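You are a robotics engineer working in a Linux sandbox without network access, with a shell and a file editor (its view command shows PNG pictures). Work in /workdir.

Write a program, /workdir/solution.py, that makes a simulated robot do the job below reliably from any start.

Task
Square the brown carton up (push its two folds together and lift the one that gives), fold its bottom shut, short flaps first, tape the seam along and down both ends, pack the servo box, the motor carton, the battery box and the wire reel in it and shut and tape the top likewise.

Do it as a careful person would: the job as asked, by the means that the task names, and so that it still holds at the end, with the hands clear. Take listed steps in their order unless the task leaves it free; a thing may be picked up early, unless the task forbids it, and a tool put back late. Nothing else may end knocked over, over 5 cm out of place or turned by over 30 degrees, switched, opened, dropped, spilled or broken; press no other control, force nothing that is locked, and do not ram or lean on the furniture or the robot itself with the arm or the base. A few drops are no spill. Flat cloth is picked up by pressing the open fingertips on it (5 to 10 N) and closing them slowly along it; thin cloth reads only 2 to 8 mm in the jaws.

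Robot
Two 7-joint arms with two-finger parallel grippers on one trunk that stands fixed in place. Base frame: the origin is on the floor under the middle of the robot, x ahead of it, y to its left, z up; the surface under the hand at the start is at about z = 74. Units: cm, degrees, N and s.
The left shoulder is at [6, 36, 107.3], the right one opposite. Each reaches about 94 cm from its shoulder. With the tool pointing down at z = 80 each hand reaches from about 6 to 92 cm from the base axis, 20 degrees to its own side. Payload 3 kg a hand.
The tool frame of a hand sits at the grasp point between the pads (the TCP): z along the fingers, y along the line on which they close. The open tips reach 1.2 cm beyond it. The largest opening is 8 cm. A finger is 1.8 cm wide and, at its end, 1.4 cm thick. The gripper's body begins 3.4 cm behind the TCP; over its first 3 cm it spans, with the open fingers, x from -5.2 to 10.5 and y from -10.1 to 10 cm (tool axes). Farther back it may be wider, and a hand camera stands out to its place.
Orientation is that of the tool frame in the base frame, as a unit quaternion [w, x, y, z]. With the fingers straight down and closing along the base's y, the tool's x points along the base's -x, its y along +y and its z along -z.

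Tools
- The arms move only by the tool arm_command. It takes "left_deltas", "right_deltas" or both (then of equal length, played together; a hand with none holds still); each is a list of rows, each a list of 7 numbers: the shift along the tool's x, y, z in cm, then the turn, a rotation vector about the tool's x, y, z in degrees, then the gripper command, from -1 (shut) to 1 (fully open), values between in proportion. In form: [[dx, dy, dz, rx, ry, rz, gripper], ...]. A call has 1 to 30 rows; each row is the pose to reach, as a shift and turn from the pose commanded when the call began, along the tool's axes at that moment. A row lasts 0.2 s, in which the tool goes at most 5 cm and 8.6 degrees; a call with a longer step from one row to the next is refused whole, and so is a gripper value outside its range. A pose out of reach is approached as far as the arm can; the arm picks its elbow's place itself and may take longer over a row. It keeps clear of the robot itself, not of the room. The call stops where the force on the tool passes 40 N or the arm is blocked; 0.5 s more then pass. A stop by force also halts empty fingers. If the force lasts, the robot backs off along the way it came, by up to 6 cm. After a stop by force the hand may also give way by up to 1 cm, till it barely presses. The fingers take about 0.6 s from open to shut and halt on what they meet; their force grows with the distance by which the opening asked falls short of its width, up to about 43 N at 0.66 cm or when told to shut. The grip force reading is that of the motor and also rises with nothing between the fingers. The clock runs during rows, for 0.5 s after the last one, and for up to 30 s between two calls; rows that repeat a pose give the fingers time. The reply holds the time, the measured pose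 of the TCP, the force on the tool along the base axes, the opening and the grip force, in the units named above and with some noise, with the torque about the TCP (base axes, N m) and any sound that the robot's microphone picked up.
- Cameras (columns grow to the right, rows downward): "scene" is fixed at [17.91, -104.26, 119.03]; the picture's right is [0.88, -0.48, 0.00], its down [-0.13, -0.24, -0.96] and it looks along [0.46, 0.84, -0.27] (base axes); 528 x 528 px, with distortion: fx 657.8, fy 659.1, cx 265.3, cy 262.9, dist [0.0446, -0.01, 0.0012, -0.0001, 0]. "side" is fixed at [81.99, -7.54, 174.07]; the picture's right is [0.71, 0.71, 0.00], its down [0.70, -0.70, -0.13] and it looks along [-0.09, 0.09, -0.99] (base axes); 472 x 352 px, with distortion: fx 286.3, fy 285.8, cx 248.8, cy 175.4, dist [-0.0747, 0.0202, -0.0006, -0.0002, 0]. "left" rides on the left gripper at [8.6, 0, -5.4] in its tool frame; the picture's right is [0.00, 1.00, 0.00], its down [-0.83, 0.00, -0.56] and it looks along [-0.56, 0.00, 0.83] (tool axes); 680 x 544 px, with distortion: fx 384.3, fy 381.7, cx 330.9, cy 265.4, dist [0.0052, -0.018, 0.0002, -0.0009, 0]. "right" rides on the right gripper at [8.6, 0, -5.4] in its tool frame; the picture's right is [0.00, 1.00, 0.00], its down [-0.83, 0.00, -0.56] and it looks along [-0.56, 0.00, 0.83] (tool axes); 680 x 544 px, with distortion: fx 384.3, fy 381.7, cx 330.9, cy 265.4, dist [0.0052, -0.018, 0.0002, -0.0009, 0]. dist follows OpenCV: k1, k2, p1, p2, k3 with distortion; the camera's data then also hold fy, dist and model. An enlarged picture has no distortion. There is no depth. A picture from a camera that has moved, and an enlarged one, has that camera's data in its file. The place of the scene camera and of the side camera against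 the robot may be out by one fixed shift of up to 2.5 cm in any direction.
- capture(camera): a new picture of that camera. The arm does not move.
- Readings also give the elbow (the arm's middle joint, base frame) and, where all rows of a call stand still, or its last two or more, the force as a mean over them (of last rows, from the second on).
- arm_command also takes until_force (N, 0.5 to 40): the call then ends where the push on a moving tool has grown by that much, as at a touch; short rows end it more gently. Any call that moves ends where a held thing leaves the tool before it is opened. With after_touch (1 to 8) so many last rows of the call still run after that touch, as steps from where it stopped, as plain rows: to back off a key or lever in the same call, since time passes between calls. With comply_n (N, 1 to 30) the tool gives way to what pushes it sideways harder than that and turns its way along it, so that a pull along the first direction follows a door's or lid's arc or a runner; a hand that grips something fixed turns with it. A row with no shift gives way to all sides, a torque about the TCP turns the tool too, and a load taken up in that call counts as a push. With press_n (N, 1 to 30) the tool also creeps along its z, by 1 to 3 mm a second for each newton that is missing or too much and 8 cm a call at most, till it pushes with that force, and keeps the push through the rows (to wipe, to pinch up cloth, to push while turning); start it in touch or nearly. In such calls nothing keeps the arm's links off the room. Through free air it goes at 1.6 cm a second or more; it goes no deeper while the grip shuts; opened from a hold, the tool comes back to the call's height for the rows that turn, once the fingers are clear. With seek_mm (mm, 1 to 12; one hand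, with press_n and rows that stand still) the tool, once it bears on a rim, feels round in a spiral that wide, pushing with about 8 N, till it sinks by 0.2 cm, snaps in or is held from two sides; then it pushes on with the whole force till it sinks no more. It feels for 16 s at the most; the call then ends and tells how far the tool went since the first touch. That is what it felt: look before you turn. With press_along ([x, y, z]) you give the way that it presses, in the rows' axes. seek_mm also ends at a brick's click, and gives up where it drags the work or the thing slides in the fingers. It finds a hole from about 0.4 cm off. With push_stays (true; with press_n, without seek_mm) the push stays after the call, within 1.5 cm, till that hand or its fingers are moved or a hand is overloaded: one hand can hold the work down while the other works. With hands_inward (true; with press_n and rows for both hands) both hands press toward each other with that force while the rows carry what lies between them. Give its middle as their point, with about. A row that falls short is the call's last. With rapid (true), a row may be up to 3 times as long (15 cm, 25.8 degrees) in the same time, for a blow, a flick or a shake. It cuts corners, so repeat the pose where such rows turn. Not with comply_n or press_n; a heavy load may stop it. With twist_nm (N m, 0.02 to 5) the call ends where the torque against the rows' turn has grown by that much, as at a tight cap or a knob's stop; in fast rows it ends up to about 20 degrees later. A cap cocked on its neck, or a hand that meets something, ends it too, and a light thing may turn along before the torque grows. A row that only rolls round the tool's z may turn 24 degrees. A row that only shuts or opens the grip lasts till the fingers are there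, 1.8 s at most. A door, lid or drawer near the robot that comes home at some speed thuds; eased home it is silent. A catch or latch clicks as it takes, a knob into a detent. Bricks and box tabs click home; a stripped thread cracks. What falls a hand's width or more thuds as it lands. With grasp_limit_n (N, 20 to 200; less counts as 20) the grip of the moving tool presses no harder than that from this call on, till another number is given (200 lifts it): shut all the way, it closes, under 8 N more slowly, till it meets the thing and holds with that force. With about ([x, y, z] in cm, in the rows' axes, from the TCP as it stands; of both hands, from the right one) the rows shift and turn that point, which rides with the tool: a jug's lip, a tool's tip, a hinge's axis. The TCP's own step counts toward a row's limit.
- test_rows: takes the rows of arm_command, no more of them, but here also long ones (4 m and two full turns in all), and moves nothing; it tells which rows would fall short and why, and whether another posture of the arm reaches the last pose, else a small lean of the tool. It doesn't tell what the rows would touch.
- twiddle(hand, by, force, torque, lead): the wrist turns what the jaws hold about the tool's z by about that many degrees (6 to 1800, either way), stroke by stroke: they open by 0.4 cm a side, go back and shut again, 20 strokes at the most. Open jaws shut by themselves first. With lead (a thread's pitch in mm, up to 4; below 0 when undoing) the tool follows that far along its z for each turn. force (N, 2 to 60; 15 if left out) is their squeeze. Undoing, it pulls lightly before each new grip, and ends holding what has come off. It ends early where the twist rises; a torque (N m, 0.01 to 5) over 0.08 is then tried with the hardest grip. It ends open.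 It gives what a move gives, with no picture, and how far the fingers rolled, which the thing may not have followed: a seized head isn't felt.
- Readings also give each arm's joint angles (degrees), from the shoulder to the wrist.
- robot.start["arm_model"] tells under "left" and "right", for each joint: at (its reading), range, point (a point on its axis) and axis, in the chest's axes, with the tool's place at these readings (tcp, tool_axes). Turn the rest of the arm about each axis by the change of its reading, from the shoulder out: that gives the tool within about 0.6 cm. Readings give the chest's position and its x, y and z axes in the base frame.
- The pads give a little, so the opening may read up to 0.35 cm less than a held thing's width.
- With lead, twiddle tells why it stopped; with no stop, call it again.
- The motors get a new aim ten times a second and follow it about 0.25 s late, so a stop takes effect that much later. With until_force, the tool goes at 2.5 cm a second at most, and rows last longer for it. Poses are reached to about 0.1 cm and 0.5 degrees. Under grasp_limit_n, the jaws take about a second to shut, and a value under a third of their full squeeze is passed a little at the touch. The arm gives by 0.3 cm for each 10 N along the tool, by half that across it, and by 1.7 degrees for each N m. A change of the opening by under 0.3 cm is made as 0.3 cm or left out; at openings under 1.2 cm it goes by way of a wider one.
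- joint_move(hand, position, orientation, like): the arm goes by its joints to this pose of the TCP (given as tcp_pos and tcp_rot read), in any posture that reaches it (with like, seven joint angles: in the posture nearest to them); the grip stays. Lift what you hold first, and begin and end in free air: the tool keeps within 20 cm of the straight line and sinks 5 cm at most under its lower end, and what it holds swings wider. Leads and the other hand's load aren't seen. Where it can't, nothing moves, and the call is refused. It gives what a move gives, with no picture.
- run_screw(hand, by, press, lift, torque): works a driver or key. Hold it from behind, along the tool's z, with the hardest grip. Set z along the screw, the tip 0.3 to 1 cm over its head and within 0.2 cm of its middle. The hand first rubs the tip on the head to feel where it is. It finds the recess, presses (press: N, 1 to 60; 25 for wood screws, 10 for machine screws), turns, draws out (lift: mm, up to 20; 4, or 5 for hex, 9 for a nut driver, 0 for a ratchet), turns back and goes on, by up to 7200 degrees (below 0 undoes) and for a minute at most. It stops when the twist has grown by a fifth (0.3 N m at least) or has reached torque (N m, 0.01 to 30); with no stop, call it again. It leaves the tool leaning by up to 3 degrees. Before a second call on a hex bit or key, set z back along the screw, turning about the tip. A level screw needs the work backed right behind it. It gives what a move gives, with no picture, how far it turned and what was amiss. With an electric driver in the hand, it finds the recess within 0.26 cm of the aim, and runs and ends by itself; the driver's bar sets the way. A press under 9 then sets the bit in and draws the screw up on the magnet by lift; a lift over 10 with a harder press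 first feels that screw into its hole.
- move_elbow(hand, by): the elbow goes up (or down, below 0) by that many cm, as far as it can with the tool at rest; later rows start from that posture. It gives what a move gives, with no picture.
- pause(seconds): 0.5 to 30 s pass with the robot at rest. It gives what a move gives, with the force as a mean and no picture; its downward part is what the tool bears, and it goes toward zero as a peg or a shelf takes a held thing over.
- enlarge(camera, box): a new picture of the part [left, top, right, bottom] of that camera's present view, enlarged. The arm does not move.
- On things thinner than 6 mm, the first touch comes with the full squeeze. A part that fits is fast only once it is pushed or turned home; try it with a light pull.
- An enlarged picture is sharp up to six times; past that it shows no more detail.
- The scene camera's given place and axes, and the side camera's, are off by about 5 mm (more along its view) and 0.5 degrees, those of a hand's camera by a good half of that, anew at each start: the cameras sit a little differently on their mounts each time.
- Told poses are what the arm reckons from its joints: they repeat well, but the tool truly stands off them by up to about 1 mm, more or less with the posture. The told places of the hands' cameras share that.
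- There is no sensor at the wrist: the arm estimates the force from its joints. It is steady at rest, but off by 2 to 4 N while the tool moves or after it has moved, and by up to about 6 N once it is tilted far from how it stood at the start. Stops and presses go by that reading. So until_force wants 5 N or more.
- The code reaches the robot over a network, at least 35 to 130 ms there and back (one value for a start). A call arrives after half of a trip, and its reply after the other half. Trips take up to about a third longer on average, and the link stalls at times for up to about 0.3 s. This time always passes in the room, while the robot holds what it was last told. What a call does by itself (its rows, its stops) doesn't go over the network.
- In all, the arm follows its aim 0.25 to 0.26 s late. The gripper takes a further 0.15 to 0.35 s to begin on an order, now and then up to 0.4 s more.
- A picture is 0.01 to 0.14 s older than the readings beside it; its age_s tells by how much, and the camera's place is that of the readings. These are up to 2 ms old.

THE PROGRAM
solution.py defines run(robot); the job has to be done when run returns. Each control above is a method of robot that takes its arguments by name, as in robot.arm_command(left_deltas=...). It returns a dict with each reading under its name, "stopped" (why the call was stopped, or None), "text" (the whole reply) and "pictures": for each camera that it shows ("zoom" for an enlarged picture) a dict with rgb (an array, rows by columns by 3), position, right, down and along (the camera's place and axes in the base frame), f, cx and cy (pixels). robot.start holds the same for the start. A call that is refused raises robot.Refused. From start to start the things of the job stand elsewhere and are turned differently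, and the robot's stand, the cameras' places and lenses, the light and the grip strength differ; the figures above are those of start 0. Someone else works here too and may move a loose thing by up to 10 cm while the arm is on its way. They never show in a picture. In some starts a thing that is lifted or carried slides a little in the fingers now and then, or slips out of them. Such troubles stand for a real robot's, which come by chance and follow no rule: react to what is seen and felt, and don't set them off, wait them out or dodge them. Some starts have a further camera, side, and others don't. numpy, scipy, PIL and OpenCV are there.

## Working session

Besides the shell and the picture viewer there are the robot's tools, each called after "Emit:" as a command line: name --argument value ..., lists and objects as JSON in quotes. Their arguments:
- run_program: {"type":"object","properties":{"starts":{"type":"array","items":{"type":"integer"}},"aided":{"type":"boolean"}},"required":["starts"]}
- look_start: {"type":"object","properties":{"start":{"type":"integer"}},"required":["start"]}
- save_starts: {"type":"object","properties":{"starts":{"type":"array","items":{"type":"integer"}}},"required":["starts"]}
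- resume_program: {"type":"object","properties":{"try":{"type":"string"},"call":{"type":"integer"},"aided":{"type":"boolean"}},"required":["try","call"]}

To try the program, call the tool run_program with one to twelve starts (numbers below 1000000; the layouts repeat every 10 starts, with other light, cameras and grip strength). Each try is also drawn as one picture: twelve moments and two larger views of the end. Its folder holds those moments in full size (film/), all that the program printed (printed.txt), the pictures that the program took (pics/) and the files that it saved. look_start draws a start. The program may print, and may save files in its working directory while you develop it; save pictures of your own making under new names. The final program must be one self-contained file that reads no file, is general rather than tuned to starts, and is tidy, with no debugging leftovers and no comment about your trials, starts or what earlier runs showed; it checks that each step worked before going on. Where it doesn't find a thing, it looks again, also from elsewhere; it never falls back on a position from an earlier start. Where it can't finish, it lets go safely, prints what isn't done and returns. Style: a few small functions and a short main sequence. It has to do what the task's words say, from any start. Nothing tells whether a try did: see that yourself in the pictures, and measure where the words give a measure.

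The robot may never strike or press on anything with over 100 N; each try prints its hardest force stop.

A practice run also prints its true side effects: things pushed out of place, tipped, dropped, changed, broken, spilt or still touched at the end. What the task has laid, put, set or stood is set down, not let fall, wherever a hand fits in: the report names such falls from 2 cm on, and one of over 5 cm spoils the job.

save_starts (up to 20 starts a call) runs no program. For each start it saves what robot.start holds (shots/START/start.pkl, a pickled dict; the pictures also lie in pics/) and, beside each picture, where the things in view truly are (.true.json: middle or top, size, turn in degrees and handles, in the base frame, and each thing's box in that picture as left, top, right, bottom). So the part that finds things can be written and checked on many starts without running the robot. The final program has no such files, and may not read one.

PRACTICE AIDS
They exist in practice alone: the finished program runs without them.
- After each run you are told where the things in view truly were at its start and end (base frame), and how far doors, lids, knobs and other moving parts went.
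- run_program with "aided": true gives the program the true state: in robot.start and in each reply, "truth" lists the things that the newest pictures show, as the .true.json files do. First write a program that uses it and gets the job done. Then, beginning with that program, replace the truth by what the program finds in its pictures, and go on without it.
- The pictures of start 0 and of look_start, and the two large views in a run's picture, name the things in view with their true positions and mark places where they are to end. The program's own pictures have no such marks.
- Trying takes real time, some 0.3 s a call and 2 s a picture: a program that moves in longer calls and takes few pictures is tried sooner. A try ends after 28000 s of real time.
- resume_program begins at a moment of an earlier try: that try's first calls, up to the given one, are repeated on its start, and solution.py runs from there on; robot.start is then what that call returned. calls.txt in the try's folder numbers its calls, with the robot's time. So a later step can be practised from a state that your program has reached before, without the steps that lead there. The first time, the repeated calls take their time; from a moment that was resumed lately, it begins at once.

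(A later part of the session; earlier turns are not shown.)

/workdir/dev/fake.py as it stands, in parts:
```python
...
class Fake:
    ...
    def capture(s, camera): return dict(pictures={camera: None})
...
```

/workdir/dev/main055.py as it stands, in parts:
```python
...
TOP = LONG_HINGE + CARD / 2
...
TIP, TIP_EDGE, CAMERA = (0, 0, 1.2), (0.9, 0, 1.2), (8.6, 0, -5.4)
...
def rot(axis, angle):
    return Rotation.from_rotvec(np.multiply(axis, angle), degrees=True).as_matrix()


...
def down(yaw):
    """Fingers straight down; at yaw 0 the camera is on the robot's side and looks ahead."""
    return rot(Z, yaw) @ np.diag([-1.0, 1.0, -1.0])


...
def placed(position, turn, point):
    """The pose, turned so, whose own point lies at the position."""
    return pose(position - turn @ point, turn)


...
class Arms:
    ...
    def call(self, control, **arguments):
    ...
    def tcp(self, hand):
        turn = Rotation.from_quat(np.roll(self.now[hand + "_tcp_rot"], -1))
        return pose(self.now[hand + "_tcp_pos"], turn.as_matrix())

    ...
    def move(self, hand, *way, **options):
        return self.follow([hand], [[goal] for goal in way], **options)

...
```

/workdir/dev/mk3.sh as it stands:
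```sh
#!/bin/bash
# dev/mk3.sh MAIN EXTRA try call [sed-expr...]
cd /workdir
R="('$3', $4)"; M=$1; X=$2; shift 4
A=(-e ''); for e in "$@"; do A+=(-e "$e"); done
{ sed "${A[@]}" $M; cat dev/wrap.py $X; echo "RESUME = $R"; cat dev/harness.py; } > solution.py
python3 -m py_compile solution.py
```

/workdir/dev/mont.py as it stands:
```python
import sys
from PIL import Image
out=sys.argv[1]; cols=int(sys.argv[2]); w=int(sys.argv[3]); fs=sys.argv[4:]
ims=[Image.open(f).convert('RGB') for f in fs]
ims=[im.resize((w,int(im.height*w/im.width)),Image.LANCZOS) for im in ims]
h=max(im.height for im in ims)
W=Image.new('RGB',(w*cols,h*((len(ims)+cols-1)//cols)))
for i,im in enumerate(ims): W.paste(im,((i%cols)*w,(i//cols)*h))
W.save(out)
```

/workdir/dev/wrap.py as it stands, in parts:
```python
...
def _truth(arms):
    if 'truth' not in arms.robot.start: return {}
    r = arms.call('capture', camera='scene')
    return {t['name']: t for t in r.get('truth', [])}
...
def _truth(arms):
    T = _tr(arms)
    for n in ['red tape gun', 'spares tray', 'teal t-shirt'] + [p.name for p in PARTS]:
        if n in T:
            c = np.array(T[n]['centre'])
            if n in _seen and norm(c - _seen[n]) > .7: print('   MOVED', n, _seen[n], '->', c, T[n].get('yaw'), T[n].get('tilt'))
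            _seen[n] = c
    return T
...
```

```bash
cd /workdir && sed -n 221,330p runs/055_start81/detail.txt | grep -v -E "fit[0-9]+ gun|rest:|lift_clear|withdraw|find_thing" | cut -c1-200 | head -50; python3 dev/mont.py tmp/m.jpg 2 680 runs/055_start82/fit0{86,89}.jpg
```

```text
  fit58 card [62.56 -1.79 79.23 89.51 89.09 76.51 80.01] overlap 0.971 (1.2s)
   ERR standing [-0.14  0.01  0.  ] yaw -0.2 true corner 89.3
  #198 t352 tape_contrast:753  l[ 46.8   1.2 104.8] F[-2  0  0] g7.99 r[ 78.1  -4.8 104.9] F[ 1  0 -1] g7.96
   CONTRAST [0.58 0.64 0.47 0.51 0.56 0.59] [0.17 0.21 0.44 0.47 0.5  0.52]
== turn the carton over
  fit59 card [62.56 -1.8  79.45 89.54 98.52 77.13 79.61] overlap 0.971 (1.2s)
   ERR standing [-0.15  0.01  0.  ] yaw 0.0 true corner 89.3
  #207 t362 turn_over:682  l[ 66.4  19.3 101. ] F[ 1 -2  1] g7.99 r[ 58.6 -22.8 101.1] F[ 0  1 -3] g7.96
  #208 t363 turn_over:683 joint_move l[ 66.5  19.2 101. ] F[-1 -1  0] g7.99
  #209 t365 turn_over:684  l[64.5  8.7 85.9] F[ 0 -1  3] g7.99 r[ 60.6 -12.3  85.9] F[-2  1 -4] g7.96
  #210 t367 turn_over:685  l[64.4  7.3 85.9] F[ 2 11  3] g7.99 r[ 61.  -10.8  85.9] F[ -6 -12  -2] g7.96
  #211 t369 turn_over:686  l[64.3  7.3 92.4] F[ 2  9 -1] g7.99 r[ 60.9 -10.8  92.3] F[ -3 -11  -5] g7.96
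  #212 t375 turn_over:687  l[65.4  4.8 93.4] F[ 2 13  0] g7.99 r[ 60.4 -12.7  93.3] F[ -5 -12  -4] g7.96
  #213 t380 turn_over:687  l[67.7  2.8 94.3] F[ 3 10  2] g7.99 r[ 61.5 -14.6  94.2] F[-6 -9 -5] g7.96
  #214 t382 turn_over:688  l[67.8  2.8 82.3] F[ 2 12  3] g7.99 r[ 61.6 -14.6  82.4] F[ -6 -11   1] g7.97
  #215 t383 turn_over:689  l[67.8  2.7 81.9] F[ 1 -1  1] g7.99 r[ 61.5 -14.7  81.7] F[-2  1 -6] g7.96 stopped=stopped in row 4 (right hand): the force on the tool passed its limit at 40 N (the reading
turn the carton over: stopped in row 4 (right hand): the force on the tool passed its limit at 40 N (the readings are from after the stop); the commanded pose is now the measured one
  fit60 card [62.8  -5.32 70.89 90.95 64.3  38.3  68.44] overlap 0.877 (1.2s)
  fit61 card [62.86 -4.84 72.21 90.59 92.5  33.97 39.77] overlap 0.878 (1.1s)
  fit62 card [62.74 -5.32 71.77 98.47 91.27 46.12 25.2 ] overlap 0.880 (1.1s)
turn the carton over: the carton is not seen lying or standing as it should
  fit63 card [62.82 -5.37 70.5  91.   65.45 37.89 67.44] overlap 0.876 (0.8s)
  fit64 card [62.8  -4.84 71.62 90.26 87.79 34.44 38.34] overlap 0.877 (0.9s)
  fit65 card [62.63 -5.6  74.89 96.85 70.24 42.03 73.62] overlap 0.885 (0.7s)
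   ERR standing [-0.22  1.77  4.9 ] yaw 4.6 true corner 89.4
  #259 t442 turn_over:682  l[ 68.2  15.1 101.1] F[ 0 -1  1] g7.99 r[ 57.1 -26.2 101.1] F[-1  2 -2] g7.96
  #260 t443 turn_over:683 joint_move l[ 68.2  15.1 101.1] F[ 0 -2  2] g7.99
  #261 t446 turn_over:684  l[65.4  4.7 85.9] F[-1 -1 -1] g7.99 r[ 59.8 -15.9  85.9] F[-1  1 -3] g7.96
  #262 t447 turn_over:685  l[64.9  3.3 85.9] F[-4 11  3] g7.99 r[ 60.6 -14.7  85.9] F[  2 -12  -4] g7.99
  #263 t449 turn_over:686  l[64.9  3.3 92.2] F[-4  8  0] g7.99 r[ 60.6 -14.7  92.3] F[  0 -11  -6] g7.99
  #264 t455 turn_over:687  l[65.8  3.2 93.6] F[4 9 6] g7.99 r[ 60.  -14.2  93.1] F[-6 -8 -8] g7.99
  #265 t460 turn_over:687  l[67.9  2.8 94.4] F[9 8 2] g7.99 r[ 61.3 -14.4  94.2] F[-11  -8  -6] g7.99
  #266 t462 turn_over:688  l[67.8  2.8 83.7] F[-1 -1  0] g7.99 r[ 61.5 -14.6  83.5] F[ 0  1 -4] g7.96 stopped=stopped in row 9 (right hand): the force on the tool passed its limit at 40 N (the reading
turn the carton over: stopped in row 9 (right hand): the force on the tool passed its limit at 40 N (the readings are from after the stop); the commanded pose is now the measured one
  fit66 card [62.71 -5.32 69.61 89.12 67.1  36.85 63.21] overlap 0.872 (1.1s)
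  fit67 card [62.6  -4.8  71.51 89.   63.74 32.51 39.5 ] overlap 0.871 (0.9s)
  fit68 card [ 63.36  -4.43  61.83  85.69  40.14 104.02  15.91] overlap 0.806 (0.9s)
turn the carton over: the carton is not seen lying or standing as it should
  fit69 card [62.83 -5.28 69.55 89.28 69.54 36.8  34.33] overlap 0.873 (1.1s)
  fit70 card [62.63 -4.83 70.82 88.66 62.93 33.28 37.8 ] overlap 0.871 (0.7s)
```

View /workdir/tmp/m.jpg

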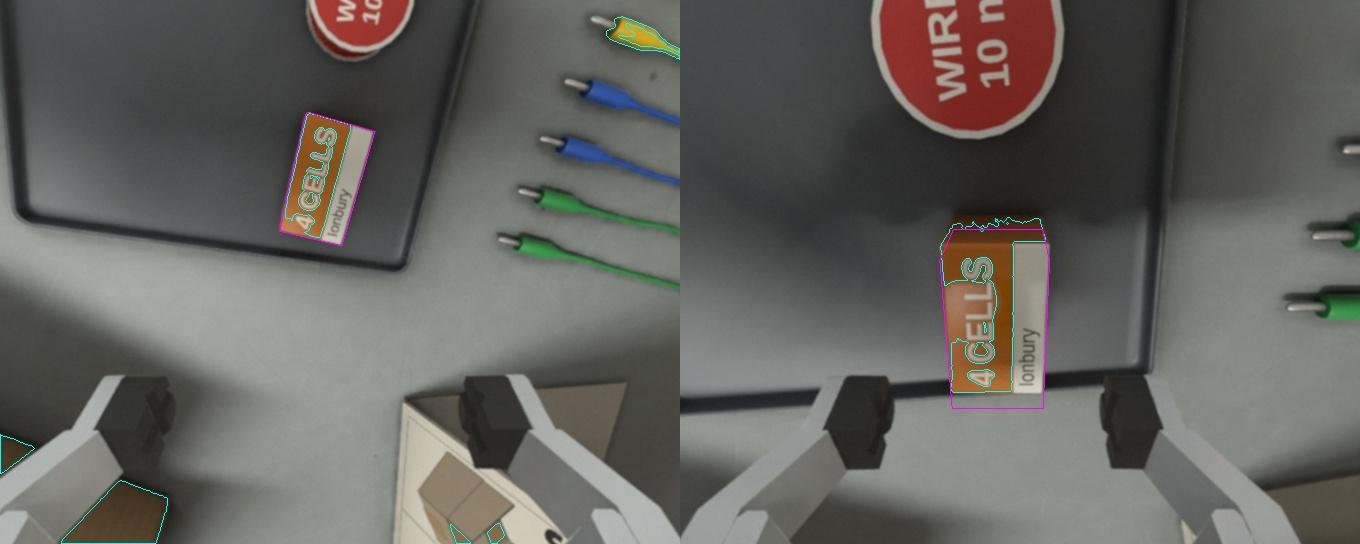

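View /workdir/runs/055_start81/film.png

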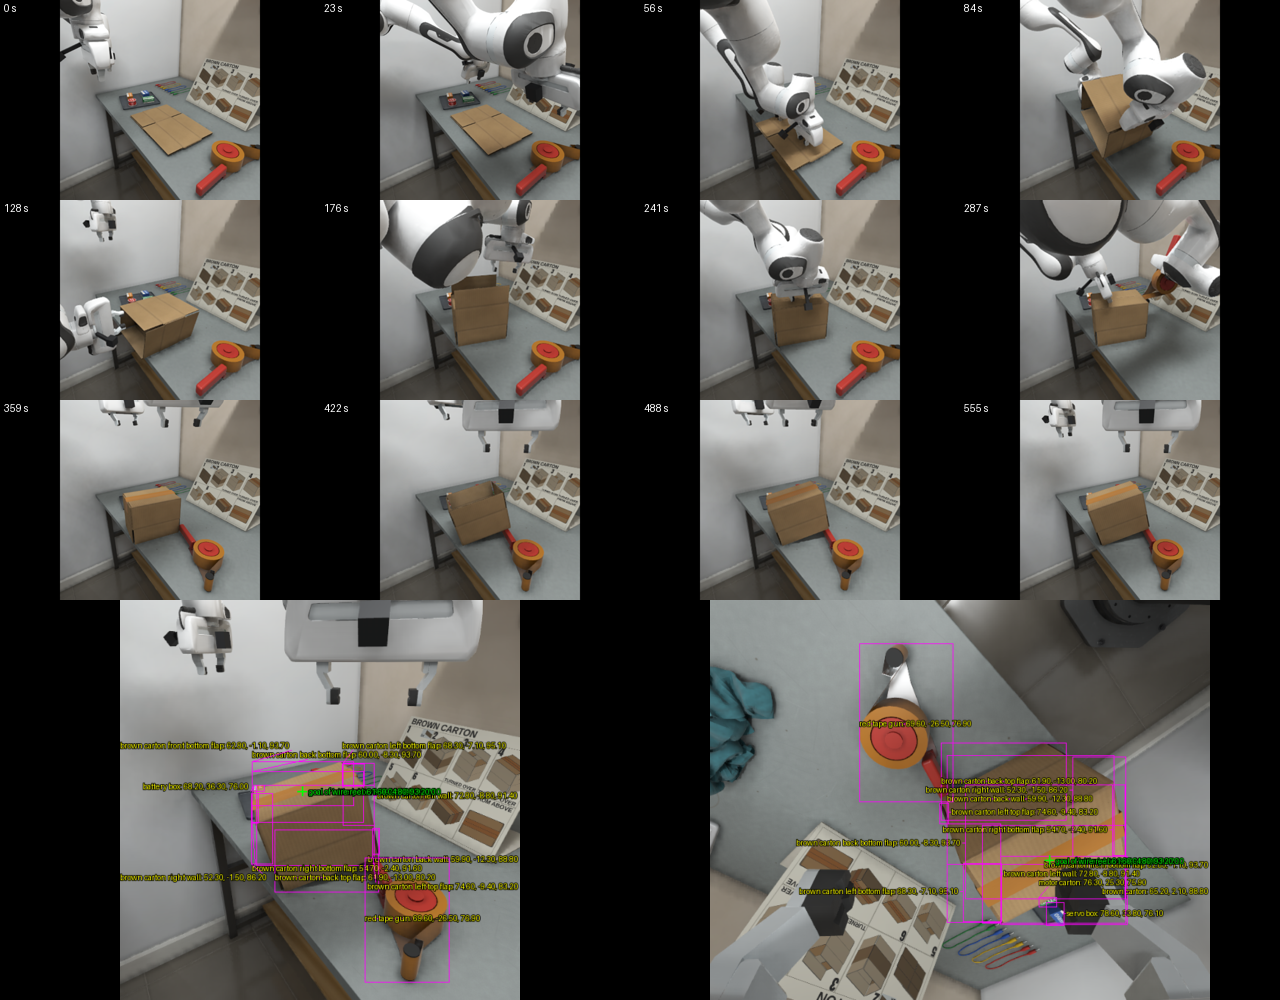

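```bash
cd /workdir && grep -n -A22 "== tape the bottom" runs/055_start87/detail.txt | grep -v -E "fit[0-9]+ gun|rest:|find_thing" | cut -c1-260 | head -30;  grep -n -B4 -A40 "held thing left" runs/055_start87/detail.txt | grep -E "FOUND|ERR|HELD|tape:|MOVED|drag|lay_home" | cut -c1-200; grep -h -E "HELD red" runs/055_start8*/detail.txt | awk '{print $5,$6,$7,$8,$9,$10,$11,$12}' | tr '\n' ';'
```

```text
139:== tape the bottom
140-  fit47 card [64.24 -5.89 70.37 89.52 92.53 50.71 49.93] overlap 0.963 (1.2s)
141-   ERR standing [-0.16 -0.05  0.  ] yaw -0.1 true corner 90.1
152-   FOUND tape gun 1 [ 71.96 -38.78] 0
153-   ERR tape gun [-0.14  0.22 -2.9 ] yaw 0.3 tilt 0
154-  #126 t214 take_gun:808  r[ 68.8 -40.7  83.9] F[ 0 -1  2] g6.0
156-  #128 t217 take_gun:810  r[ 68.8 -40.7  76.9] F[-1  1  2] g6.0
157-  #129 t218 take_gun:810  r[ 68.8 -40.7  76.9] F[-1  1  2] g2.19 G44
158-  #130 t225 tape:838  r[ 87.  -18.  103.5] F[ 1  0 -2] g2.19 G44
159-  #131 t227 tape:838  r[ 88.2 -14.6 102.7] F[ 1  0 -5] g2.19 G44
160-   MOVED red tape gun [ 72.1 -39.   76.9] -> [ 85.9 -13.7  91.9] 164.0 89
161-  #133 t229 lay_tape:729  l[ 59.9  -4.4 103.3] F[ 0 -1  0] g8.01
556-  #479 t823 lay_tape:747  l[69.3  5.5 96. ] F[0 0 0] g6.03
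557-  #480 t824 lay_tape:748  r[ 48.9   0.1 102.2] F[ 1  0 -4] g2.19 G44
558-   MOVED red tape gun [ 89.6 -14.7  91.9] -> [51.3 -0.7 99.5] -19.0 90
559-   HELD red tape gun [-3.24  1.72  0.04] yaw -19.0 tilt 90
560:  #482 t830 tape:843  r[ 71.5 -38.9  95.9] F[4 0 1] g0.0 G28 stopped=stopped in row 24 (right hand): the held thing left the tool; the commanded pose is now the measured one TEXT: ['stopped in row
[-3.34 1.75 -0.07] yaw 162.0 tilt 90 ;[-3.36 1.65 -0.05] yaw -20.0 tilt 90 ;[-3.32 1.66 0. ] yaw 160.0 tilt 90;[-3.24 1.75 -0.09] yaw -22.0 tilt 90 ;[-3.67 1.7 0.83] yaw 168.0 tilt 87 ;[-3.66 1.75 0.83] yaw -28.0 tilt 88 ;[-3.38 1.83 -0.09] yaw 162.0 tilt 90 ;[-3.39 1.77 0.06] yaw -20.0 tilt 90 ;[-3.38 1.68 -0.02] yaw 161.0 tilt 90 ;[-3.38 1.78 -0.03] yaw -21.0 tilt 90 ;[-3.45 1.74 0.13] yaw 161.0 tilt 90 ;[-3.48 1.74 0.06] yaw -19.0 tilt 90 ;[-3.16 1.7 0.09] yaw 163.0 tilt 90 ;[-3.25 1.7 0.02] yaw -20.0 tilt 89 ;[-3.2 1.76 -0.02] yaw 162.0 tilt 90 ;[-3.23 1.8 -0.04] yaw -19.0 tilt 90 ;[-3.39 1.71 -0.06] yaw 162.0 tilt 90 ;[-3.34 1.72 0.01] yaw -20.0 tilt 90 ;[-3.33 1.72 0.08] yaw 160.0 tilt 90 ;[-3.39 1.72 -0.05] yaw -21.0 tilt 90 ;[-3.24 1.7 0.07] yaw 163.0 tilt 90 ;[-3.27 1.67 -0.03] yaw -20.0 tilt 89 ;[-3.2 1.64 -0.02] yaw 161.0 tilt 89 ;[-3.3 1.67 0.01] yaw -18.0 tilt 90 ;[-3.12 1.74 -0.07] yaw 162.0 tilt 90 ;[-3.13 1.8 -0.03] yaw -19.0 tilt 90 ;[-3.17 1.76 0.02] yaw 160.0 tilt 90 ;[-3.24 1.72 0.04] yaw -19.0 tilt 90 ;[-3.35 1.74 0.02] yaw 161.0 tilt 90 ;[-3.39 1.73 0. ] yaw -20.0 tilt 90;[-3.28 1.71 0.13] yaw 161.0 tilt 90 ;[-3.34 1.8 0.05] yaw -19.0 tilt 90 ;[-3.27 1.72 -0.03] yaw 162.0 tilt 90 ;[-3.25 1.72 -0.03] yaw -21.0 tilt 90 ;[-3.19 1.71 0.03] yaw 161.0 tilt 90 ;[-3.31 1.72 -0.04] yaw -19.0 tilt 90 ;
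```

```bash
cd /workdir && sed -n 161,260p runs/055_start87/detail.txt | grep -v -E "fit[0-9]+ gun|rest:|find_thing|withdraw" | cut -c1-150 | head -75; python3 - <<'EOF'
import pickle,numpy as np
L=pickle.load(open('runs/055_start87/log.pkl','rb'))
for i in range(128,175):
    n,k,r=L[i]
    if isinstance(r,dict) and 'truth' in r:
        for t in r['truth']:
            if 'gun' in t['name']: print(i,n,k.get('camera'),t['centre'],t['yaw'],t.get('tilt'),r.get('right_tcp_pos'),r.get('right_moment'))
EOF
```

```text
  #133 t229 lay_tape:729  l[ 59.9  -4.4 103.3] F[ 0 -1  0] g8.01
  #134 t230 lay_tape:730 joint_move l[ 59.9  -4.4 103.3] F[ 1 -1 -1] g8.01
  #135 t231 lay_tape:731  l[60.  -4.4 99.3] F[ 0 -1  1] g8.01
  #136 t234 lay_tape:732  l[60.  -4.4 93.4] F[-1  1 11] g5.91
  #137 t234 lay_tape:733  r[ 86.8 -14.2 102.2] F[ 4 -1 -3] g2.19 G44
  #138 t235 lay_tape:734  r[ 86.1 -14.  102.2] F[ 5 -1 -2] g2.22 G44
  #139 t236 lay_tape:734  r[ 85.8 -13.9 102.2] F[ 6 -1 -2] g2.22 G44
  #140 t237 lay_tape:734  r[ 85.6 -13.8 102.2] F[ 6  0 -1] g2.25 G44
  #141 t238 lay_tape:734  r[ 85.4 -13.6 102.3] F[ 5  0 -2] g2.25 G44
  #142 t238 lay_tape:734  r[ 85.1 -13.6 102.2] F[ 5 -1 -3] g2.28 G44
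  #143 t239 lay_tape:734  r[ 84.9 -13.5 102.3] F[ 5 -1 -3] g2.28 G44
  #144 t240 lay_tape:734  r[ 84.6 -13.4 102.2] F[ 5 -1 -2] g2.31 G44
  #145 t240 lay_tape:734  r[ 84.4 -13.3 102.2] F[ 5 -1 -3] g2.31 G44
  #146 t241 lay_tape:734  r[ 84.2 -13.2 102.3] F[ 4 -2 -3] g2.34 G44
  #147 t242 lay_tape:734  r[ 84.  -13.2 102.2] F[ 4 -1 -4] g2.37 G44
  #148 t243 lay_tape:734  r[ 83.7 -13.1 102.2] F[ 4 -1 -5] g2.37 G44
  #149 t248 tape:843  r[ 71.  -38.7  96.8] F[ 0  1 10] g3.21 G44 stopped=stopped in row 21 (right hand): the force on the tool passed its limit at 42 
tape the bottom: stopped in row 21 (right hand): the force on the tool passed its limit at 42 N (the readings are from after the stop); the commanded 
  #150 t249 lift_clear:910  l[60.1 -4.5 94.1] F[0 0 5] g7.98
  #151 t252 lift_clear:911  l[ 59.4  -4.3 109.7] F[ 0 -1 -1] g8.01
  #152 t255 lift_clear:910  r[ 71.  -38.8  96.9] F[ 2 -1  0] g5.19 TEXT: ["right hand out of reach, approached as far as the arm can: row 1 (row 1: th
  #153 t257 lift_clear:911  r[ 71.8 -40.6 109.6] F[2 0 0] g5.19
  fit57 card [63.73 -5.86 71.68 88.56 77.55 51.28 50.21] overlap 0.970 (1.2s)
   ERR standing [-0.21 -0.1   0.  ] yaw 0.2 true corner 89.6
   MOVED red tape gun [ 85.9 -13.7  91.9] -> [ 57.6 -32.3  76.9] -108.0 0
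   FOUND tape gun 1 [ 57.64 -32.33] -108
   ERR tape gun [ 0.02  0.05 -2.9 ] yaw -0.2 tilt 0
  #167 t275 drag_gun:780  r[ 57.3 -36.3  98.6] F[1 1 2] g0.0 G34
  #168 t282 drag_gun:781  r[ 57.2 -36.3  81.1] F[1 1 0] g0.0 G34 stopped=stopped in row 5 (right hand): the force on the tool changed by as much as wa
  #169 t286 drag_gun:782  r[ 66.5 -44.9  81.1] F[-2  0 12] g0.0 G34
  #170 t287 drag_gun:783  r[ 66.4 -45.   98.7] F[ 0 -1 -1] g0.0 G34
   MOVED red tape gun [ 57.6 -32.3  76.9] -> [ 66.5 -40.8  76.9] -108.0 0
   FOUND tape gun 1 [ 66.6  -40.72] -108
   ERR tape gun [-0.11  0.07 -2.9 ] yaw -0.0 tilt 0
  #176 t293 lay_home:794  r[ 69.2 -26.8  82.9] F[ 1 -1  2] g6.0
  #177 t296 lay_home:795  r[ 69.2 -26.8  76.9] F[2 2 2] g6.0
  #178 t299 lay_home:795  r[ 69.2 -26.8  76.9] F[2 2 2] g2.19 G18
  #179 t307 lay_home:797  r[ 62.6 -51.7 109.3] F[ 2  0 -2] g2.19 G23
  #180 t314 lay_home:797  r[ 84.2 -41.  109.3] F[-1  2 -4] g2.19 G22
  #181 t320 lay_home:797  r[ 59.  -40.6  82. ] F[-2 -1  0] g2.19 G21
  #182 t323 lay_home:798  r[ 58.1 -40.6  77.1] F[-1 -1  1] g2.19 G21 stopped=stopped in row 2 (right hand): the force on the tool changed by as much a
  #183 t325 lay_home:798  r[ 58.1 -40.6  77.1] F[0 0 1] g6.0
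  #184 t326 lay_home:798  r[ 58.  -40.7  91.8] F[-2  1 -1] g6.0
   MOVED red tape gun [ 66.5 -40.8  76.9] -> [ 72.9 -38.9  76.9] 0.0 0
   FOUND tape gun 1 [ 72.83 -38.74] 1
   ERR tape gun [-0.07  0.16 -2.9 ] yaw 0.6 tilt 0
  #190 t336 take_gun:808  r[ 69.7 -40.6  83.8] F[ 2  1 -1] g6.0
  #192 t340 take_gun:810  r[ 69.7 -40.5  76.8] F[-1  0  3] g6.0
  #193 t341 take_gun:810  r[ 69.7 -40.5  76.8] F[-2  0  3] g2.19 G44
  #194 t347 tape:838  r[ 86.7 -17.4 103.5] F[ 1 -1 -3] g2.19 G44
  #195 t348 tape:838  r[ 87.9 -14.  102.6] F[ 1  0 -5] g2.19 G44
   MOVED red tape gun [ 72.9 -38.9  76.9] -> [ 88.3 -14.2  99.1] 162.0 90
   HELD red tape gun [-3.12  1.74 -0.07] yaw 162.0 tilt 90
  #197 t350 lay_tape:729  l[ 59.4  -4.4 103.3] F[1 0 0] g8.01
  #198 t352 lay_tape:730 joint_move l[ 59.4  -4.4 103.3] F[ 0  0 -2] g8.01
  #199 t354 lay_tape:731  l[59.4 -4.4 99.3] F[0 0 0] g8.01
  #200 t356 lay_tape:732  l[59.4 -4.5 93.4] F[ 0  1 12] g5.94
  #201 t357 lay_tape:733  r[ 86.4 -13.3 102.2] F[ 1  1 -2] g2.19 G43
  #202 t358 lay_tape:734  r[ 85.5 -13.  102.3] F[ 1  1 -2] g2.19 G44
  #203 t359 lay_tape:734  r[ 85.3 -13.  102.2] F[ 1  0 -3] g2.19 G44
  #204 t359 lay_tape:734  r[ 85.1 -12.9 102.1] F[ 2  0 -3] g2.19 G43
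  #205 t360 lay_tape:734  r[ 84.8 -12.9 102.2] F[ 1  0 -3] g2.19 G44
  #206 t361 lay_tape:734  r[ 84.6 -12.8 102.2] F[ 1  0 -3] g2.19 G44
  #207 t362 lay_tape:734  r[ 84.4 -12.7 102.2] F[ 4  0 -2] g2.19 G44
128 arm_command None [72.1, -39.0, 76.9] 0.0 0 [68.8, -40.69, 76.91] [0.2, -0.17, 0.01]
129 arm_command None [72.0, -39.0, 76.9] 0.0 0 [68.8, -40.69, 76.92] [0.12, -0.4, 0.08]
130 arm_command None [84.7, -17.2, 92.7] 165.0 89 [86.98, -17.97, 103.48] [0.25, 0.16, 0.67]
131 arm_command None [85.9, -13.7, 91.9] 164.0 89 [88.21, -14.6, 102.72] [0.39, 0.23, 0.68]
132 capture scene [85.9, -13.7, 91.9] 164.0 89 None None
133 arm_command None [85.9, -13.8, 91.9] 164.0 89 [88.21, -14.63, 102.71] [0.48, 0.13, 0.65]
134 joint_move None [85.9, -13.7, 91.9] 164.0 89 [88.21, -14.59, 102.72] [0.48, 0.27, 0.62]
135 arm_command None [85.9, -13.7, 91.9] 164.0 89 [88.21, -14.58, 102.74] [0.45, 0.27, 0.6]
136 arm_command None [85.9, -13.7, 91.9] 164.0 89 [88.19, -14.58, 102.74] [0.52, 0.21, 0.56]
137 arm_command None [84.9, -13.4, 91.3] 164.0 89 [86.83, -14.16, 102.17] [0.16, -0.78, 0.61]
138 arm_command None [84.4, -13.3, 91.2] 165.0 89 [86.06, -13.95, 102.16] [-0.2, -0.83, 0.61]
139 arm_command None [84.2, -13.3, 91.2] 165.0 89 [85.84, -13.87, 102.21] [-0.23, -0.86, 0.56]
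140 arm_command None [84.1, -13.2, 91.2] 165.0 89 [85.58, -13.78, 102.17] [-0.24, -0.79, 0.53]
141 arm_command None [84.0, -13.2, 91.2] 165.0 89 [85.38, -13.65, 102.26] [-0.23, -0.84, 0.44]
142 arm_command None [83.8, -13.1, 91.1] 165.0 89 [85.11, -13.56, 102.21] [-0.19, -0.81, 0.51]
143 arm_command None [83.7, -13.0, 91.2] 166.0 89 [84.86, -13.47, 102.27] [-0.25, -0.8, 0.48]
144 arm_command None [83.5, -13.0, 91.2] 166.0 89 [84.62, -13.42, 102.23] [-0.15, -0.82, 0.37]
145 arm_command None [83.4, -12.9, 91.1] 166.0 89 [84.41, -13.34, 102.21] [-0.12, -0.85, 0.42]
146 arm_command None [83.2, -12.9, 91.1] 166.0 89 [84.18, -13.23, 102.27] [0.01, -0.74, 0.28]
147 arm_command None [83.1, -12.9, 91.0] 166.0 89 [83.96, -13.2, 102.21] [0.13, -0.92, 0.34]
148 arm_command None [83.0, -12.8, 91.0] 167.0 89 [83.74, -13.07, 102.21] [0.05, -1.0, 0.34]
149 arm_command None [70.9, -40.7, 87.7] -139.0 84 [70.97, -38.73, 96.79] [0.36, 1.4, -0.05]
150 arm_command None [70.9, -40.7, 87.7] -140.0 84 [70.98, -38.82, 96.82] [0.12, 1.54, -0.04]
151 arm_command None [71.0, -40.7, 87.7] -140.0 84 [71.0, -38.83, 96.81] [0.06, 1.54, -0.05]
152 arm_command None [57.6, -32.3, 76.9] -108.0 0 [70.99, -38.75, 96.91] [0.5, 0.04, 0.21]
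155 joint_move None [57.6, -32.3, 76.9] -108.0 0 [56.01, -29.99, 115.99] [0.26, 0.15, 0.07]
162 arm_command None [57.6, -32.3, 76.9] -108.0 0 [72.89, -34.62, 113.78] [0.29, -0.18, 0.21]
163 capture right [57.6, -32.3, 76.9] -108.0 0 None None
164 arm_command None [57.6, -32.3, 76.9] -108.0 0 [59.1, -25.48, 100.72] [0.34, 0.02, 0.12]
165 capture right [57.6, -32.3, 76.9] -108.0 0 None None
166 capture scene [57.6, -32.3, 76.9] -108.0 0 None None
167 arm_command None [57.6, -32.3, 76.9] -108.0 0 [57.28, -36.29, 98.56] [0.24, 0.07, 0.01]
168 arm_command None [57.6, -32.3, 76.9] -108.0 0 [57.17, -36.33, 81.12] [0.13, 0.02, 0.15]
169 arm_command None [66.5, -40.7, 76.9] -108.0 0 [66.51, -44.93, 81.11] [0.3, 0.11, 0.03]
170 arm_command None [66.5, -40.8, 76.9] -108.0 0 [66.43, -45.02, 98.68] [0.49, 0.18, 0.09]
171 arm_command None [66.5, -40.8, 76.9] -108.0 0 [72.89, -34.61, 113.68] [0.34, -0.23, 0.22]
172 capture right [66.5, -40.8, 76.9] -108.0 0 None None
173 arm_command None [66.5, -40.8, 76.9] -108.0 0 [68.17, -33.84, 100.73] [0.24, -0.14, 0.18]
174 capture right [66.5, -40.8, 76.9] -108.0 0 None None
```

```bash
cd /workdir && python3 - <<'EOF'
import pickle,numpy as np,cv2
ims=[]
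for run,idx in (('055_start87',(129,130,131,193,195)),('055_start81',(151,152,153))):
    L=pickle.load(open(f'runs/{run}/log.pkl','rb'))
    for i in idx:
        n,k,r=L[i]; print(i,n,list(r.get('pictures',{})))
        if 'right' in r.get('pictures',{}): ims.append(cv2.resize(r['pictures']['right']['rgb'],(400,320))[...,::-1])
if ims:
    while len(ims)%4: ims.append(0*ims[0])
    cv2.imwrite('tmp/m.jpg',np.vstack([np.hstack(ims[i:i+4]) for i in range(0,len(ims),4)]))
EOF
cat tmp/pic.py
```

```text
129 arm_command []
130 arm_command []
131 arm_command []
193 arm_command []
195 arm_command []
151 arm_command []
152 arm_command []
153 arm_command []
import pickle,sys,cv2,numpy as np
L=pickle.load(open(f'runs/{sys.argv[1]}/log.pkl','rb'))
ims=[]
for a in sys.argv[2:]:
    n,k,r=L[int(a)]
    for c,p in r['pictures'].items():
        if c==k.get('camera'): ims.append(cv2.resize(p['rgb'],(680,544)))
while len(ims)%2 and len(ims)>1: ims.append(0*ims[0])
im=np.vstack([np.hstack(ims[i:i+2]) for i in range(0,len(ims),2)])
cv2.imwrite('tmp/m.jpg',im[...,::-1])
```

View /workdir/tmp/m.jpg

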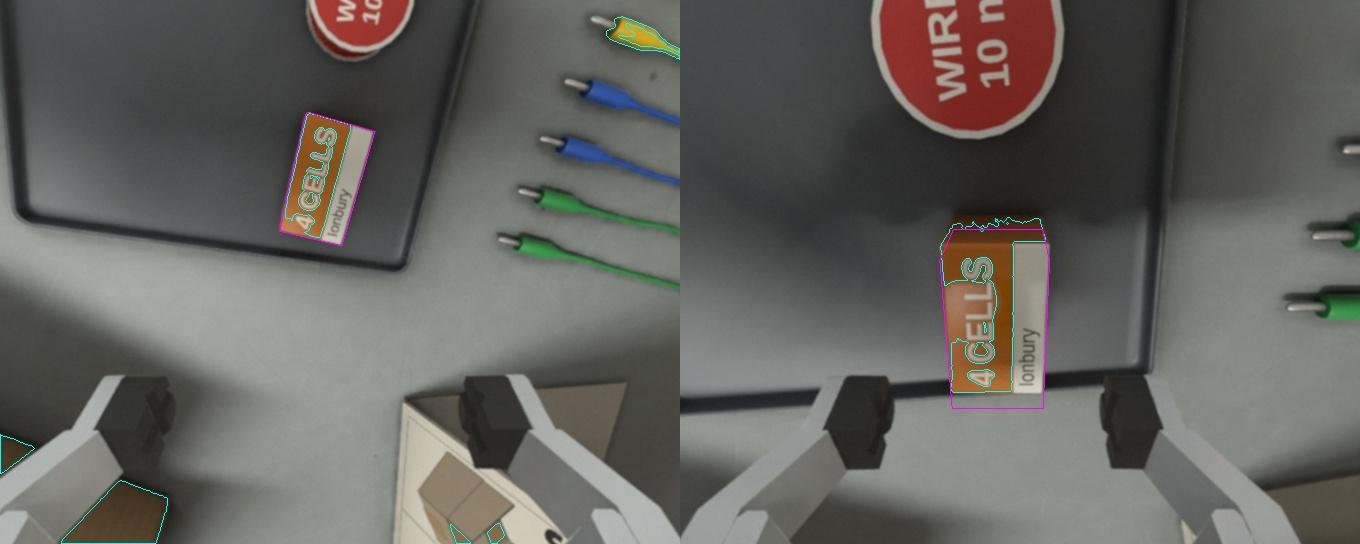

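```bash
cd /workdir && cat > solution.py <<'EOF'
import pickle
def run(robot):
    out = {c: robot.capture(camera=c) for c in ('right', 'left', 'scene')}
    pickle.dump(out, open('caps.pkl', 'wb'))
    print([t['centre'] for t in out['scene'].get('truth', []) if 'gun' in t['name']])
EOF
sed -n '129,133p;194,198p' runs/055_start87/calls.txt | cut -c1-120
```

```text
129 218.5 s arm_command
130 225.2 s arm_command
131 226.7 s arm_command
132 226.8 s capture
133 229.1 s arm_command
194 347.4 s arm_command
195 348.2 s arm_command
196 348.2 s capture
197 350.4 s arm_command
198 352.1 s joint_move
```

Emit:
resume_program --try "055_start87" --call 131 --aided true

```text
start 87: the program ran to its end; ended at 226 s after 3 calls; force stops 0; side effects: sp gun is still touched; picture: runs/056_start87/film.png
truly, at the start (base frame, cm): brown carton middle [71.0, 0.5, 74.2], turned -90.0 degrees; servo box middle [66.9, 36.7, 76.1], turned 76.0 degrees; brown carton inside top [66.5, 0.5, 81.8], turned -90.0 degrees; motor carton middle [69.9, 45.0, 75.9], turned 158.0 degrees; battery box middle [77.1, 33.4, 76.0], turned 67.0 degrees; wire reel middle [80.1, 41.9, 76.0], turned 72.0 degrees; spares tray middle [73.5, 39.2, 74.6], turned 72.0 degrees; brown carton back bottom flap middle [62.1, -14.5, 75.1], turned to 0.0 degrees (shut 90.0, open 0.0); brown carton front bottom flap middle [62.1, 0.5, 74.2], turned to 0.0 degrees (shut 90.0, open 0.0); brown carton left bottom flap middle [62.5, 4.0, 74.8], turned to 0.0 degrees (shut 90.0, open 0.0); brown carton right bottom flap middle [62.5, -18.0, 74.4], turned to -0.0 degrees (shut 90.0, open 0.0); brown carton back wall middle [71.0, -14.5, 75.1], turned to 178.0 degrees (shut 90.0, open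 0.0)
truly, at the end (base frame, cm): brown carton middle [66.7, 1.6, 86.6], turned 160.0 degrees; servo box middle [66.9, 36.7, 76.1], turned 76.0 degrees; brown carton inside top [64.1, -5.7, 91.1], turned 160.0 degrees; motor carton middle [69.9, 45.0, 75.9], turned 158.0 degrees; battery box middle [77.1, 33.4, 76.0], turned 67.0 degrees; wire reel middle [80.1, 41.9, 76.0], turned 72.0 degrees; red tape gun middle [85.3, -13.6, 90.5], turned 161.0 degrees; brown carton left bottom flap middle [71.1, -8.1, 91.5], turned to 87.3 degrees (shut 90.0, open 0.0); brown carton left wall middle [74.6, -9.4, 86.6], turned to 89.7 degrees (shut 90.0, open 0.0); brown carton back bottom flap middle [62.5, -10.0, 94.0], turned to 52.7 degrees (shut 90.0, open 0.0); brown carton front bottom flap middle [65.7, -1.3, 94.0], turned to 52.7 degrees (shut 90.0, open 0.0); carton leaflet middle [107.0, -6.0, 87.3], turned -90.0 degrees; brown carton left top flap middle [74.6, -9.4, 78.2], turned to 0.1 degrees (shut 90.0, open 0.0); brown carton back wall middle [61.5, -12.9, 86.6], turned to 90.3 degrees (shut 90.0, open 0.0); brown carton right bottom flap middle [57.2, -3.2, 91.2], turned to 91.1 degrees (shut 90.0, open 0.0); brown carton back top flap middle [61.5, -12.9, 77.8], turned to 0.5 degrees (shut 90.0, open 0.0)
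truly, parts that move: brown carton back bottom flap turns from 90 (shut) to 0 (open) degrees: 0 at the start, -2.3 to 90.3 on the way, 52.7 at the end; brown carton front bottom flap turns from 90 (shut) to 0 (open) degrees: 0 at the start, 0 to 90.3 on the way, 52.7 at the end; brown carton left bottom flap turns from 90 (shut) to 0 (open) degrees: 0 at the start, 0 to 143 on the way, 87.3 at the end; brown carton right bottom flap turns from 90 (shut) to 0 (open) degrees: -0 at the start, -0 to 151.4 on the way, 91.1 at the end; brown carton back wall turns from 90 (shut) to 0 (open) degrees: 178 at the start, 45 to 178 on the way, 90.3 at the end; brown carton right wall turns from 90 (shut) to 0 (open) degrees: 2 at the start, 2 to 135 on the way, 89.7 at the end; brown carton right top flap turns from 90 (shut) to 0 (open) degrees: -0 at the start, -0 to -0 on the way, -0 at the end; brown carton back top flap turns from 90 (shut) to 0 (open) degrees: 0 at the start, -0.1 to 0.5 on the way, 0.5 at the end
[[85.3, -13.5, 90.5]]
```

Emit:
resume_program --try "055_start87" --call 195 --aided true

```text
start 87: the program ran to its end; ended at 342 s after 3 calls; force stops 1, the hardest at 62 N; side effects: none; picture: runs/057_start87/film.png
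truly, at the start (base frame, cm): brown carton middle [71.0, 0.5, 74.2], turned -90.0 degrees; servo box middle [66.9, 36.7, 76.1], turned 76.0 degrees; brown carton inside top [66.5, 0.5, 81.8], turned -90.0 degrees; motor carton middle [69.9, 45.0, 75.9], turned 158.0 degrees; battery box middle [77.1, 33.4, 76.0], turned 67.0 degrees; wire reel middle [80.1, 41.9, 76.0], turned 72.0 degrees; spares tray middle [73.5, 39.2, 74.6], turned 72.0 degrees; brown carton back bottom flap middle [62.1, -14.5, 75.1], turned to 0.0 degrees (shut 90.0, open 0.0); brown carton front bottom flap middle [62.1, 0.5, 74.2], turned to 0.0 degrees (shut 90.0, open 0.0); brown carton left bottom flap middle [62.5, 4.0, 74.8], turned to 0.0 degrees (shut 90.0, open 0.0); brown carton right bottom flap middle [62.5, -18.0, 74.4], turned to -0.0 degrees (shut 90.0, open 0.0); brown carton back wall middle [71.0, -14.5, 75.1], turned to 178.0 degrees (shut 90.0, open 0.0)
truly, at the end (base frame, cm): brown carton middle [66.1, 1.8, 86.6], turned 161.0 degrees; servo box middle [66.9, 36.7, 76.1], turned 76.0 degrees; motor carton middle [69.9, 45.0, 75.9], turned 158.0 degrees; battery box middle [77.1, 33.4, 76.0], turned 67.0 degrees; wire reel middle [80.1, 41.9, 76.0], turned 72.0 degrees; brown carton left bottom flap middle [70.6, -7.8, 91.5], turned to 87.7 degrees (shut 90.0, open 0.0); brown carton left wall middle [74.2, -9.1, 86.6], turned to 89.3 degrees (shut 90.0, open 0.0); brown carton front bottom flap middle [65.2, -1.1, 94.0], turned to 52.9 degrees (shut 90.0, open 0.0); brown carton back bottom flap middle [62.0, -9.8, 94.0], turned to 52.7 degrees (shut 90.0, open 0.0); brown carton right bottom flap middle [56.6, -3.1, 91.3], turned to 90.9 degrees (shut 90.0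, open 0.0); carton leaflet middle [107.0, -6.0, 87.3], turned -90.0 degrees; brown carton back wall middle [61.0, -12.7, 86.6], turned to 90.7 degrees (shut 90.0, open 0.0); brown carton right wall middle [53.0, -1.9, 86.6], turned to 89.3 degrees (shut 90.0, open 0.0); red tape gun middle [75.1, -28.9, 78.9], turned -100.0 degrees; brown carton front top flap middle [66.1, 1.7, 77.8], turned to 1.2 degrees (shut 90.0, open 0.0); brown carton back top flap middle [61.1, -12.6, 77.8], turned to 1.2 degrees (shut 90.0, open 0.0)
truly, parts that move: brown carton back bottom flap turns from 90 (shut) to 0 (open) degrees: 0 at the start, 0 to 89.6 on the way, 52.7 at the end; brown carton front bottom flap turns from 90 (shut) to 0 (open) degrees: 0 at the start, 0 to 90 on the way, 52.9 at the end; brown carton left bottom flap turns from 90 (shut) to 0 (open) degrees: 0 at the start, 0 to 89.7 on the way, 87.7 at the end; brown carton right bottom flap turns from 90 (shut) to 0 (open) degrees: -0 at the start, -0 to 91.1 on the way, 90.9 at the end; brown carton back wall turns from 90 (shut) to 0 (open) degrees: 178 at the start, 90.3 to 178 on the way, 90.7 at the end; brown carton left wall turns from 90 (shut) to 0 (open) degrees: 89.7 at the start, 89.3 to 89.7 on the way, 89.3 at the end; brown carton left top flap turns from 90 (shut) to 0 (open) degrees: 0.1 at the start, 0.1 to 1.2 on the way, 1.2 at the end; brown carton back top flap turns from 90 (shut) to 0 (open) degrees: 0.5 at the start, 0.5 to 1.3 on the way, 1.2 at the end
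[[75.1, -28.9, 78.9]]
```

```bash
cd /workdir && grep -n "tape:838" runs/055_start83/detail.txt | cut -c1-80; grep -n "take_gun:810" runs/055_start83/detail.txt | cut -c1-80; python3 - <<'EOF'
import pickle,numpy as np,cv2
o=pickle.load(open('runs/056_start87/caps.pkl','rb'))
cv2.imwrite('tmp/m.jpg',np.hstack([cv2.resize(o[c]['pictures'][c]['rgb'],(560,448)) for c in o])[...,::-1])
EOF
```

```text
158:  #130 t227 tape:838  r[ 84.2 -21.  104.9] F[ 1 -2 -4] g2.2 G21
159:  #131 t228 tape:838  r[ 87.9 -10.4 102.8] F[-1 -2 -3] g2.18 G22
423:  #380 t665 tape:838  r[ 84.6 -21.5  97.7] F[ 0 -2 -4] g2.18 G22
424:  #381 t666 tape:838  r[ 88.4 -10.9  95.4] F[ 1 -2 -4] g2.18 G22
156:  #128 t219 take_gun:810  r[ 69.9 -33.8  76.9] F[ 1 -1  0] g6.01
157:  #129 t220 take_gun:810  r[ 69.9 -33.8  76.9] F[-1 -1  0] g2.2 G22
421:  #378 t657 take_gun:810  r[ 69.8 -33.9  77. ] F[ 1  0 -1] g6.01
422:  #379 t658 take_gun:810  r[ 69.8 -33.9  77. ] F[ 2  0 -1] g2.2 G22
```

View /workdir/tmp/m.jpg

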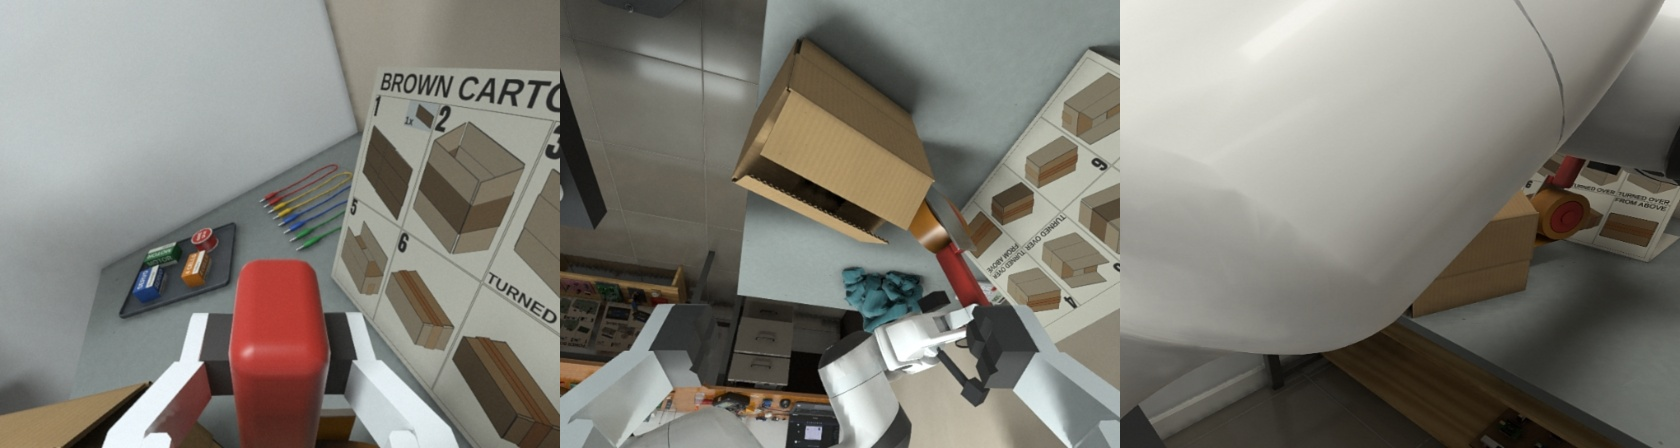

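```bash
cd /workdir && python3 - <<'EOF'
import pickle,numpy as np,glob,re
from scipy.spatial.transform import Rotation as R
for d in sorted(glob.glob('runs/04[2578]_*')+glob.glob('runs/05[15]_*')):
    try: L=pickle.load(open(d+'/log.pkl','rb'))
    except Exception as e: continue
    out=[]; last={}
    for i,(n,k,r) in enumerate(L):
        if not isinstance(r,dict) or 'right_tcp_pos' not in r: continue
        T={t['name']:t for t in r.get('truth',[])}
        for h,names in (('right',['red tape gun']),('left',['servo box','motor carton','battery box','wire reel'])):
            Rm=R.from_quat(np.roll(r[h+'_tcp_rot'],-1)).as_matrix(); p=np.array(r[h+'_tcp_pos'])
            held=r[h+'_gripper_force']>12 and r[h+'_finger_gap']>1.5
            if 'left the tool' in r['text'] and f'({h} hand)' in r['text']: out.append(f'OUT:{h[0]}@{i} z{p[2]:.0f} last={last.get(h,(0,0))[0]}')
            if not held: last.pop(h,None); continue
            for nm in names:
                if nm in T:
                    q=Rm.T@(np.array(T[nm]['centre'])-p)
                    if np.linalg.norm(q)<(16 if h=='right' else 4):
                        if h in last and last[h][0]==nm[:4] and np.linalg.norm(q-last[h][1])>.3: out.append(f'{nm[:4]}@{i} {np.round(q-last[h][1],1)}')
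                        last[h]=(nm[:4],q)
    print(d[5:],len(L),*out[:7])
EOF
```

```text
042_start30 129
042_start31 411
042_start32 347 red @232 [ 0.9  0.9 -0. ] red @233 [-0.9 -1.1  0.1] red @235 [0.9 1.9 0.1] red @236 [-1.1 -1.2 -0.1] red @248 [-0.5 -0.8  0. ] red @249 [ 0.  -0.1  0.5] red @250 [-0.   0.  -0.6]
042_start33 437 red @284 [0.1 0.  0.6] red @285 [-0.   0.  -0.4] red @415 [-0.   0.   0.3]
045_start30 127
045_start32 129
045_start33 393 moto@273 [0.3 0.1 0.1]
045_start34 394 red @171 [0.1 0.  0.6] red @172 [-0.  -0.  -0.4]
045_start35 388
045_start36 131
045_start38 129
045_start39 138
047_start40 466
047_start42 416
047_start46 631 OUT:r@121 z86 last=red  OUT:r@510 z100 last=red 
047_start48 436
047_start49 616 red @138 [ 0.8  0.7 -0. ] red @139 [-0.7 -0.7  0. ] red @179 [ 0.7  0.8 -0. ] red @180 [-0.7 -0.8 -0. ] red @220 [0.7 0.6 0. ] red @221 [-0.7 -0.7 -0. ]
048_start49 473 batt@295 [-0.   0.   0.5] OUT:r@378 z108 last=red 
048_start51 553 OUT:l@269 z91 last=moto OUT:r@418 z90 last=red 
048_start53 448
048_start54 513
048_start55 426
048_start57 490 serv@308 [-0.2 -0.   0.4]
051_start70 467
051_start71 445
051_start72 445
051_start73 388 red @127 [ 0.2 -0.1  1.2] red @146 [-0.4 -0.2  0. ] red @147 [-0.1  0.  -0.5] red @148 [-0.1  0.  -0.7] red @172 [0.2 0.  1.3] red @191 [-0.3 -0.2  0. ] red @192 [-0.2  0.1 -0.5]
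051_start74 447 OUT:r@186 z89 last=red  moto@291 [ 0.1 -0.   0.5]
051_start75 447
055_start80 432
055_start81 342 red @152 [-0.4  0.   0.8] OUT:r@185 z95 last=red 
055_start82 407
055_start83 433 batt@298 [-0.2  0.1  0.3]
055_start84 431
055_start85 452
055_start86 444 moto@286 [0.3 0.  0.2] batt@311 [0.2 0.2 0.1]
055_start87 498 red @130 [-7.7  0.1 -0.1] red @149 [ 1.9 -5.3  1.2] red @179 [-9.3 -0.1 13.3] red @180 [-9.6  0.2  0.4] red @181 [18.9 -0.1 -9.3] red @182 [ 0.8 -0.  -4.2] serv@312 [ 0.  -0.   0.4]
055_start88 429
055_start89 435
```

```bash
cd /workdir && cat > dev/x10.py <<'EOF'

def lay_tape(arms, frame):
    caps = []
    def snap(c):
        r = arms.call('capture', camera=c); caps.append((c, r['pictures'][c], arms.tcp('right'), _truth(arms).get('red tape gun')))
    snap('right'); snap('left')
    arms.move("left", frame @ placed((0, 5, TOP + 10), rot(X, -20) @ down(-90), TIP_EDGE), gap=8)
    snap('left')
    pickle.dump(caps, open('caps.pkl', 'wb'))
    raise SystemExit
EOF
dev/mk3.sh dev/main055.py dev/x10.py 055_start83 131
```

```text
(no output)
```

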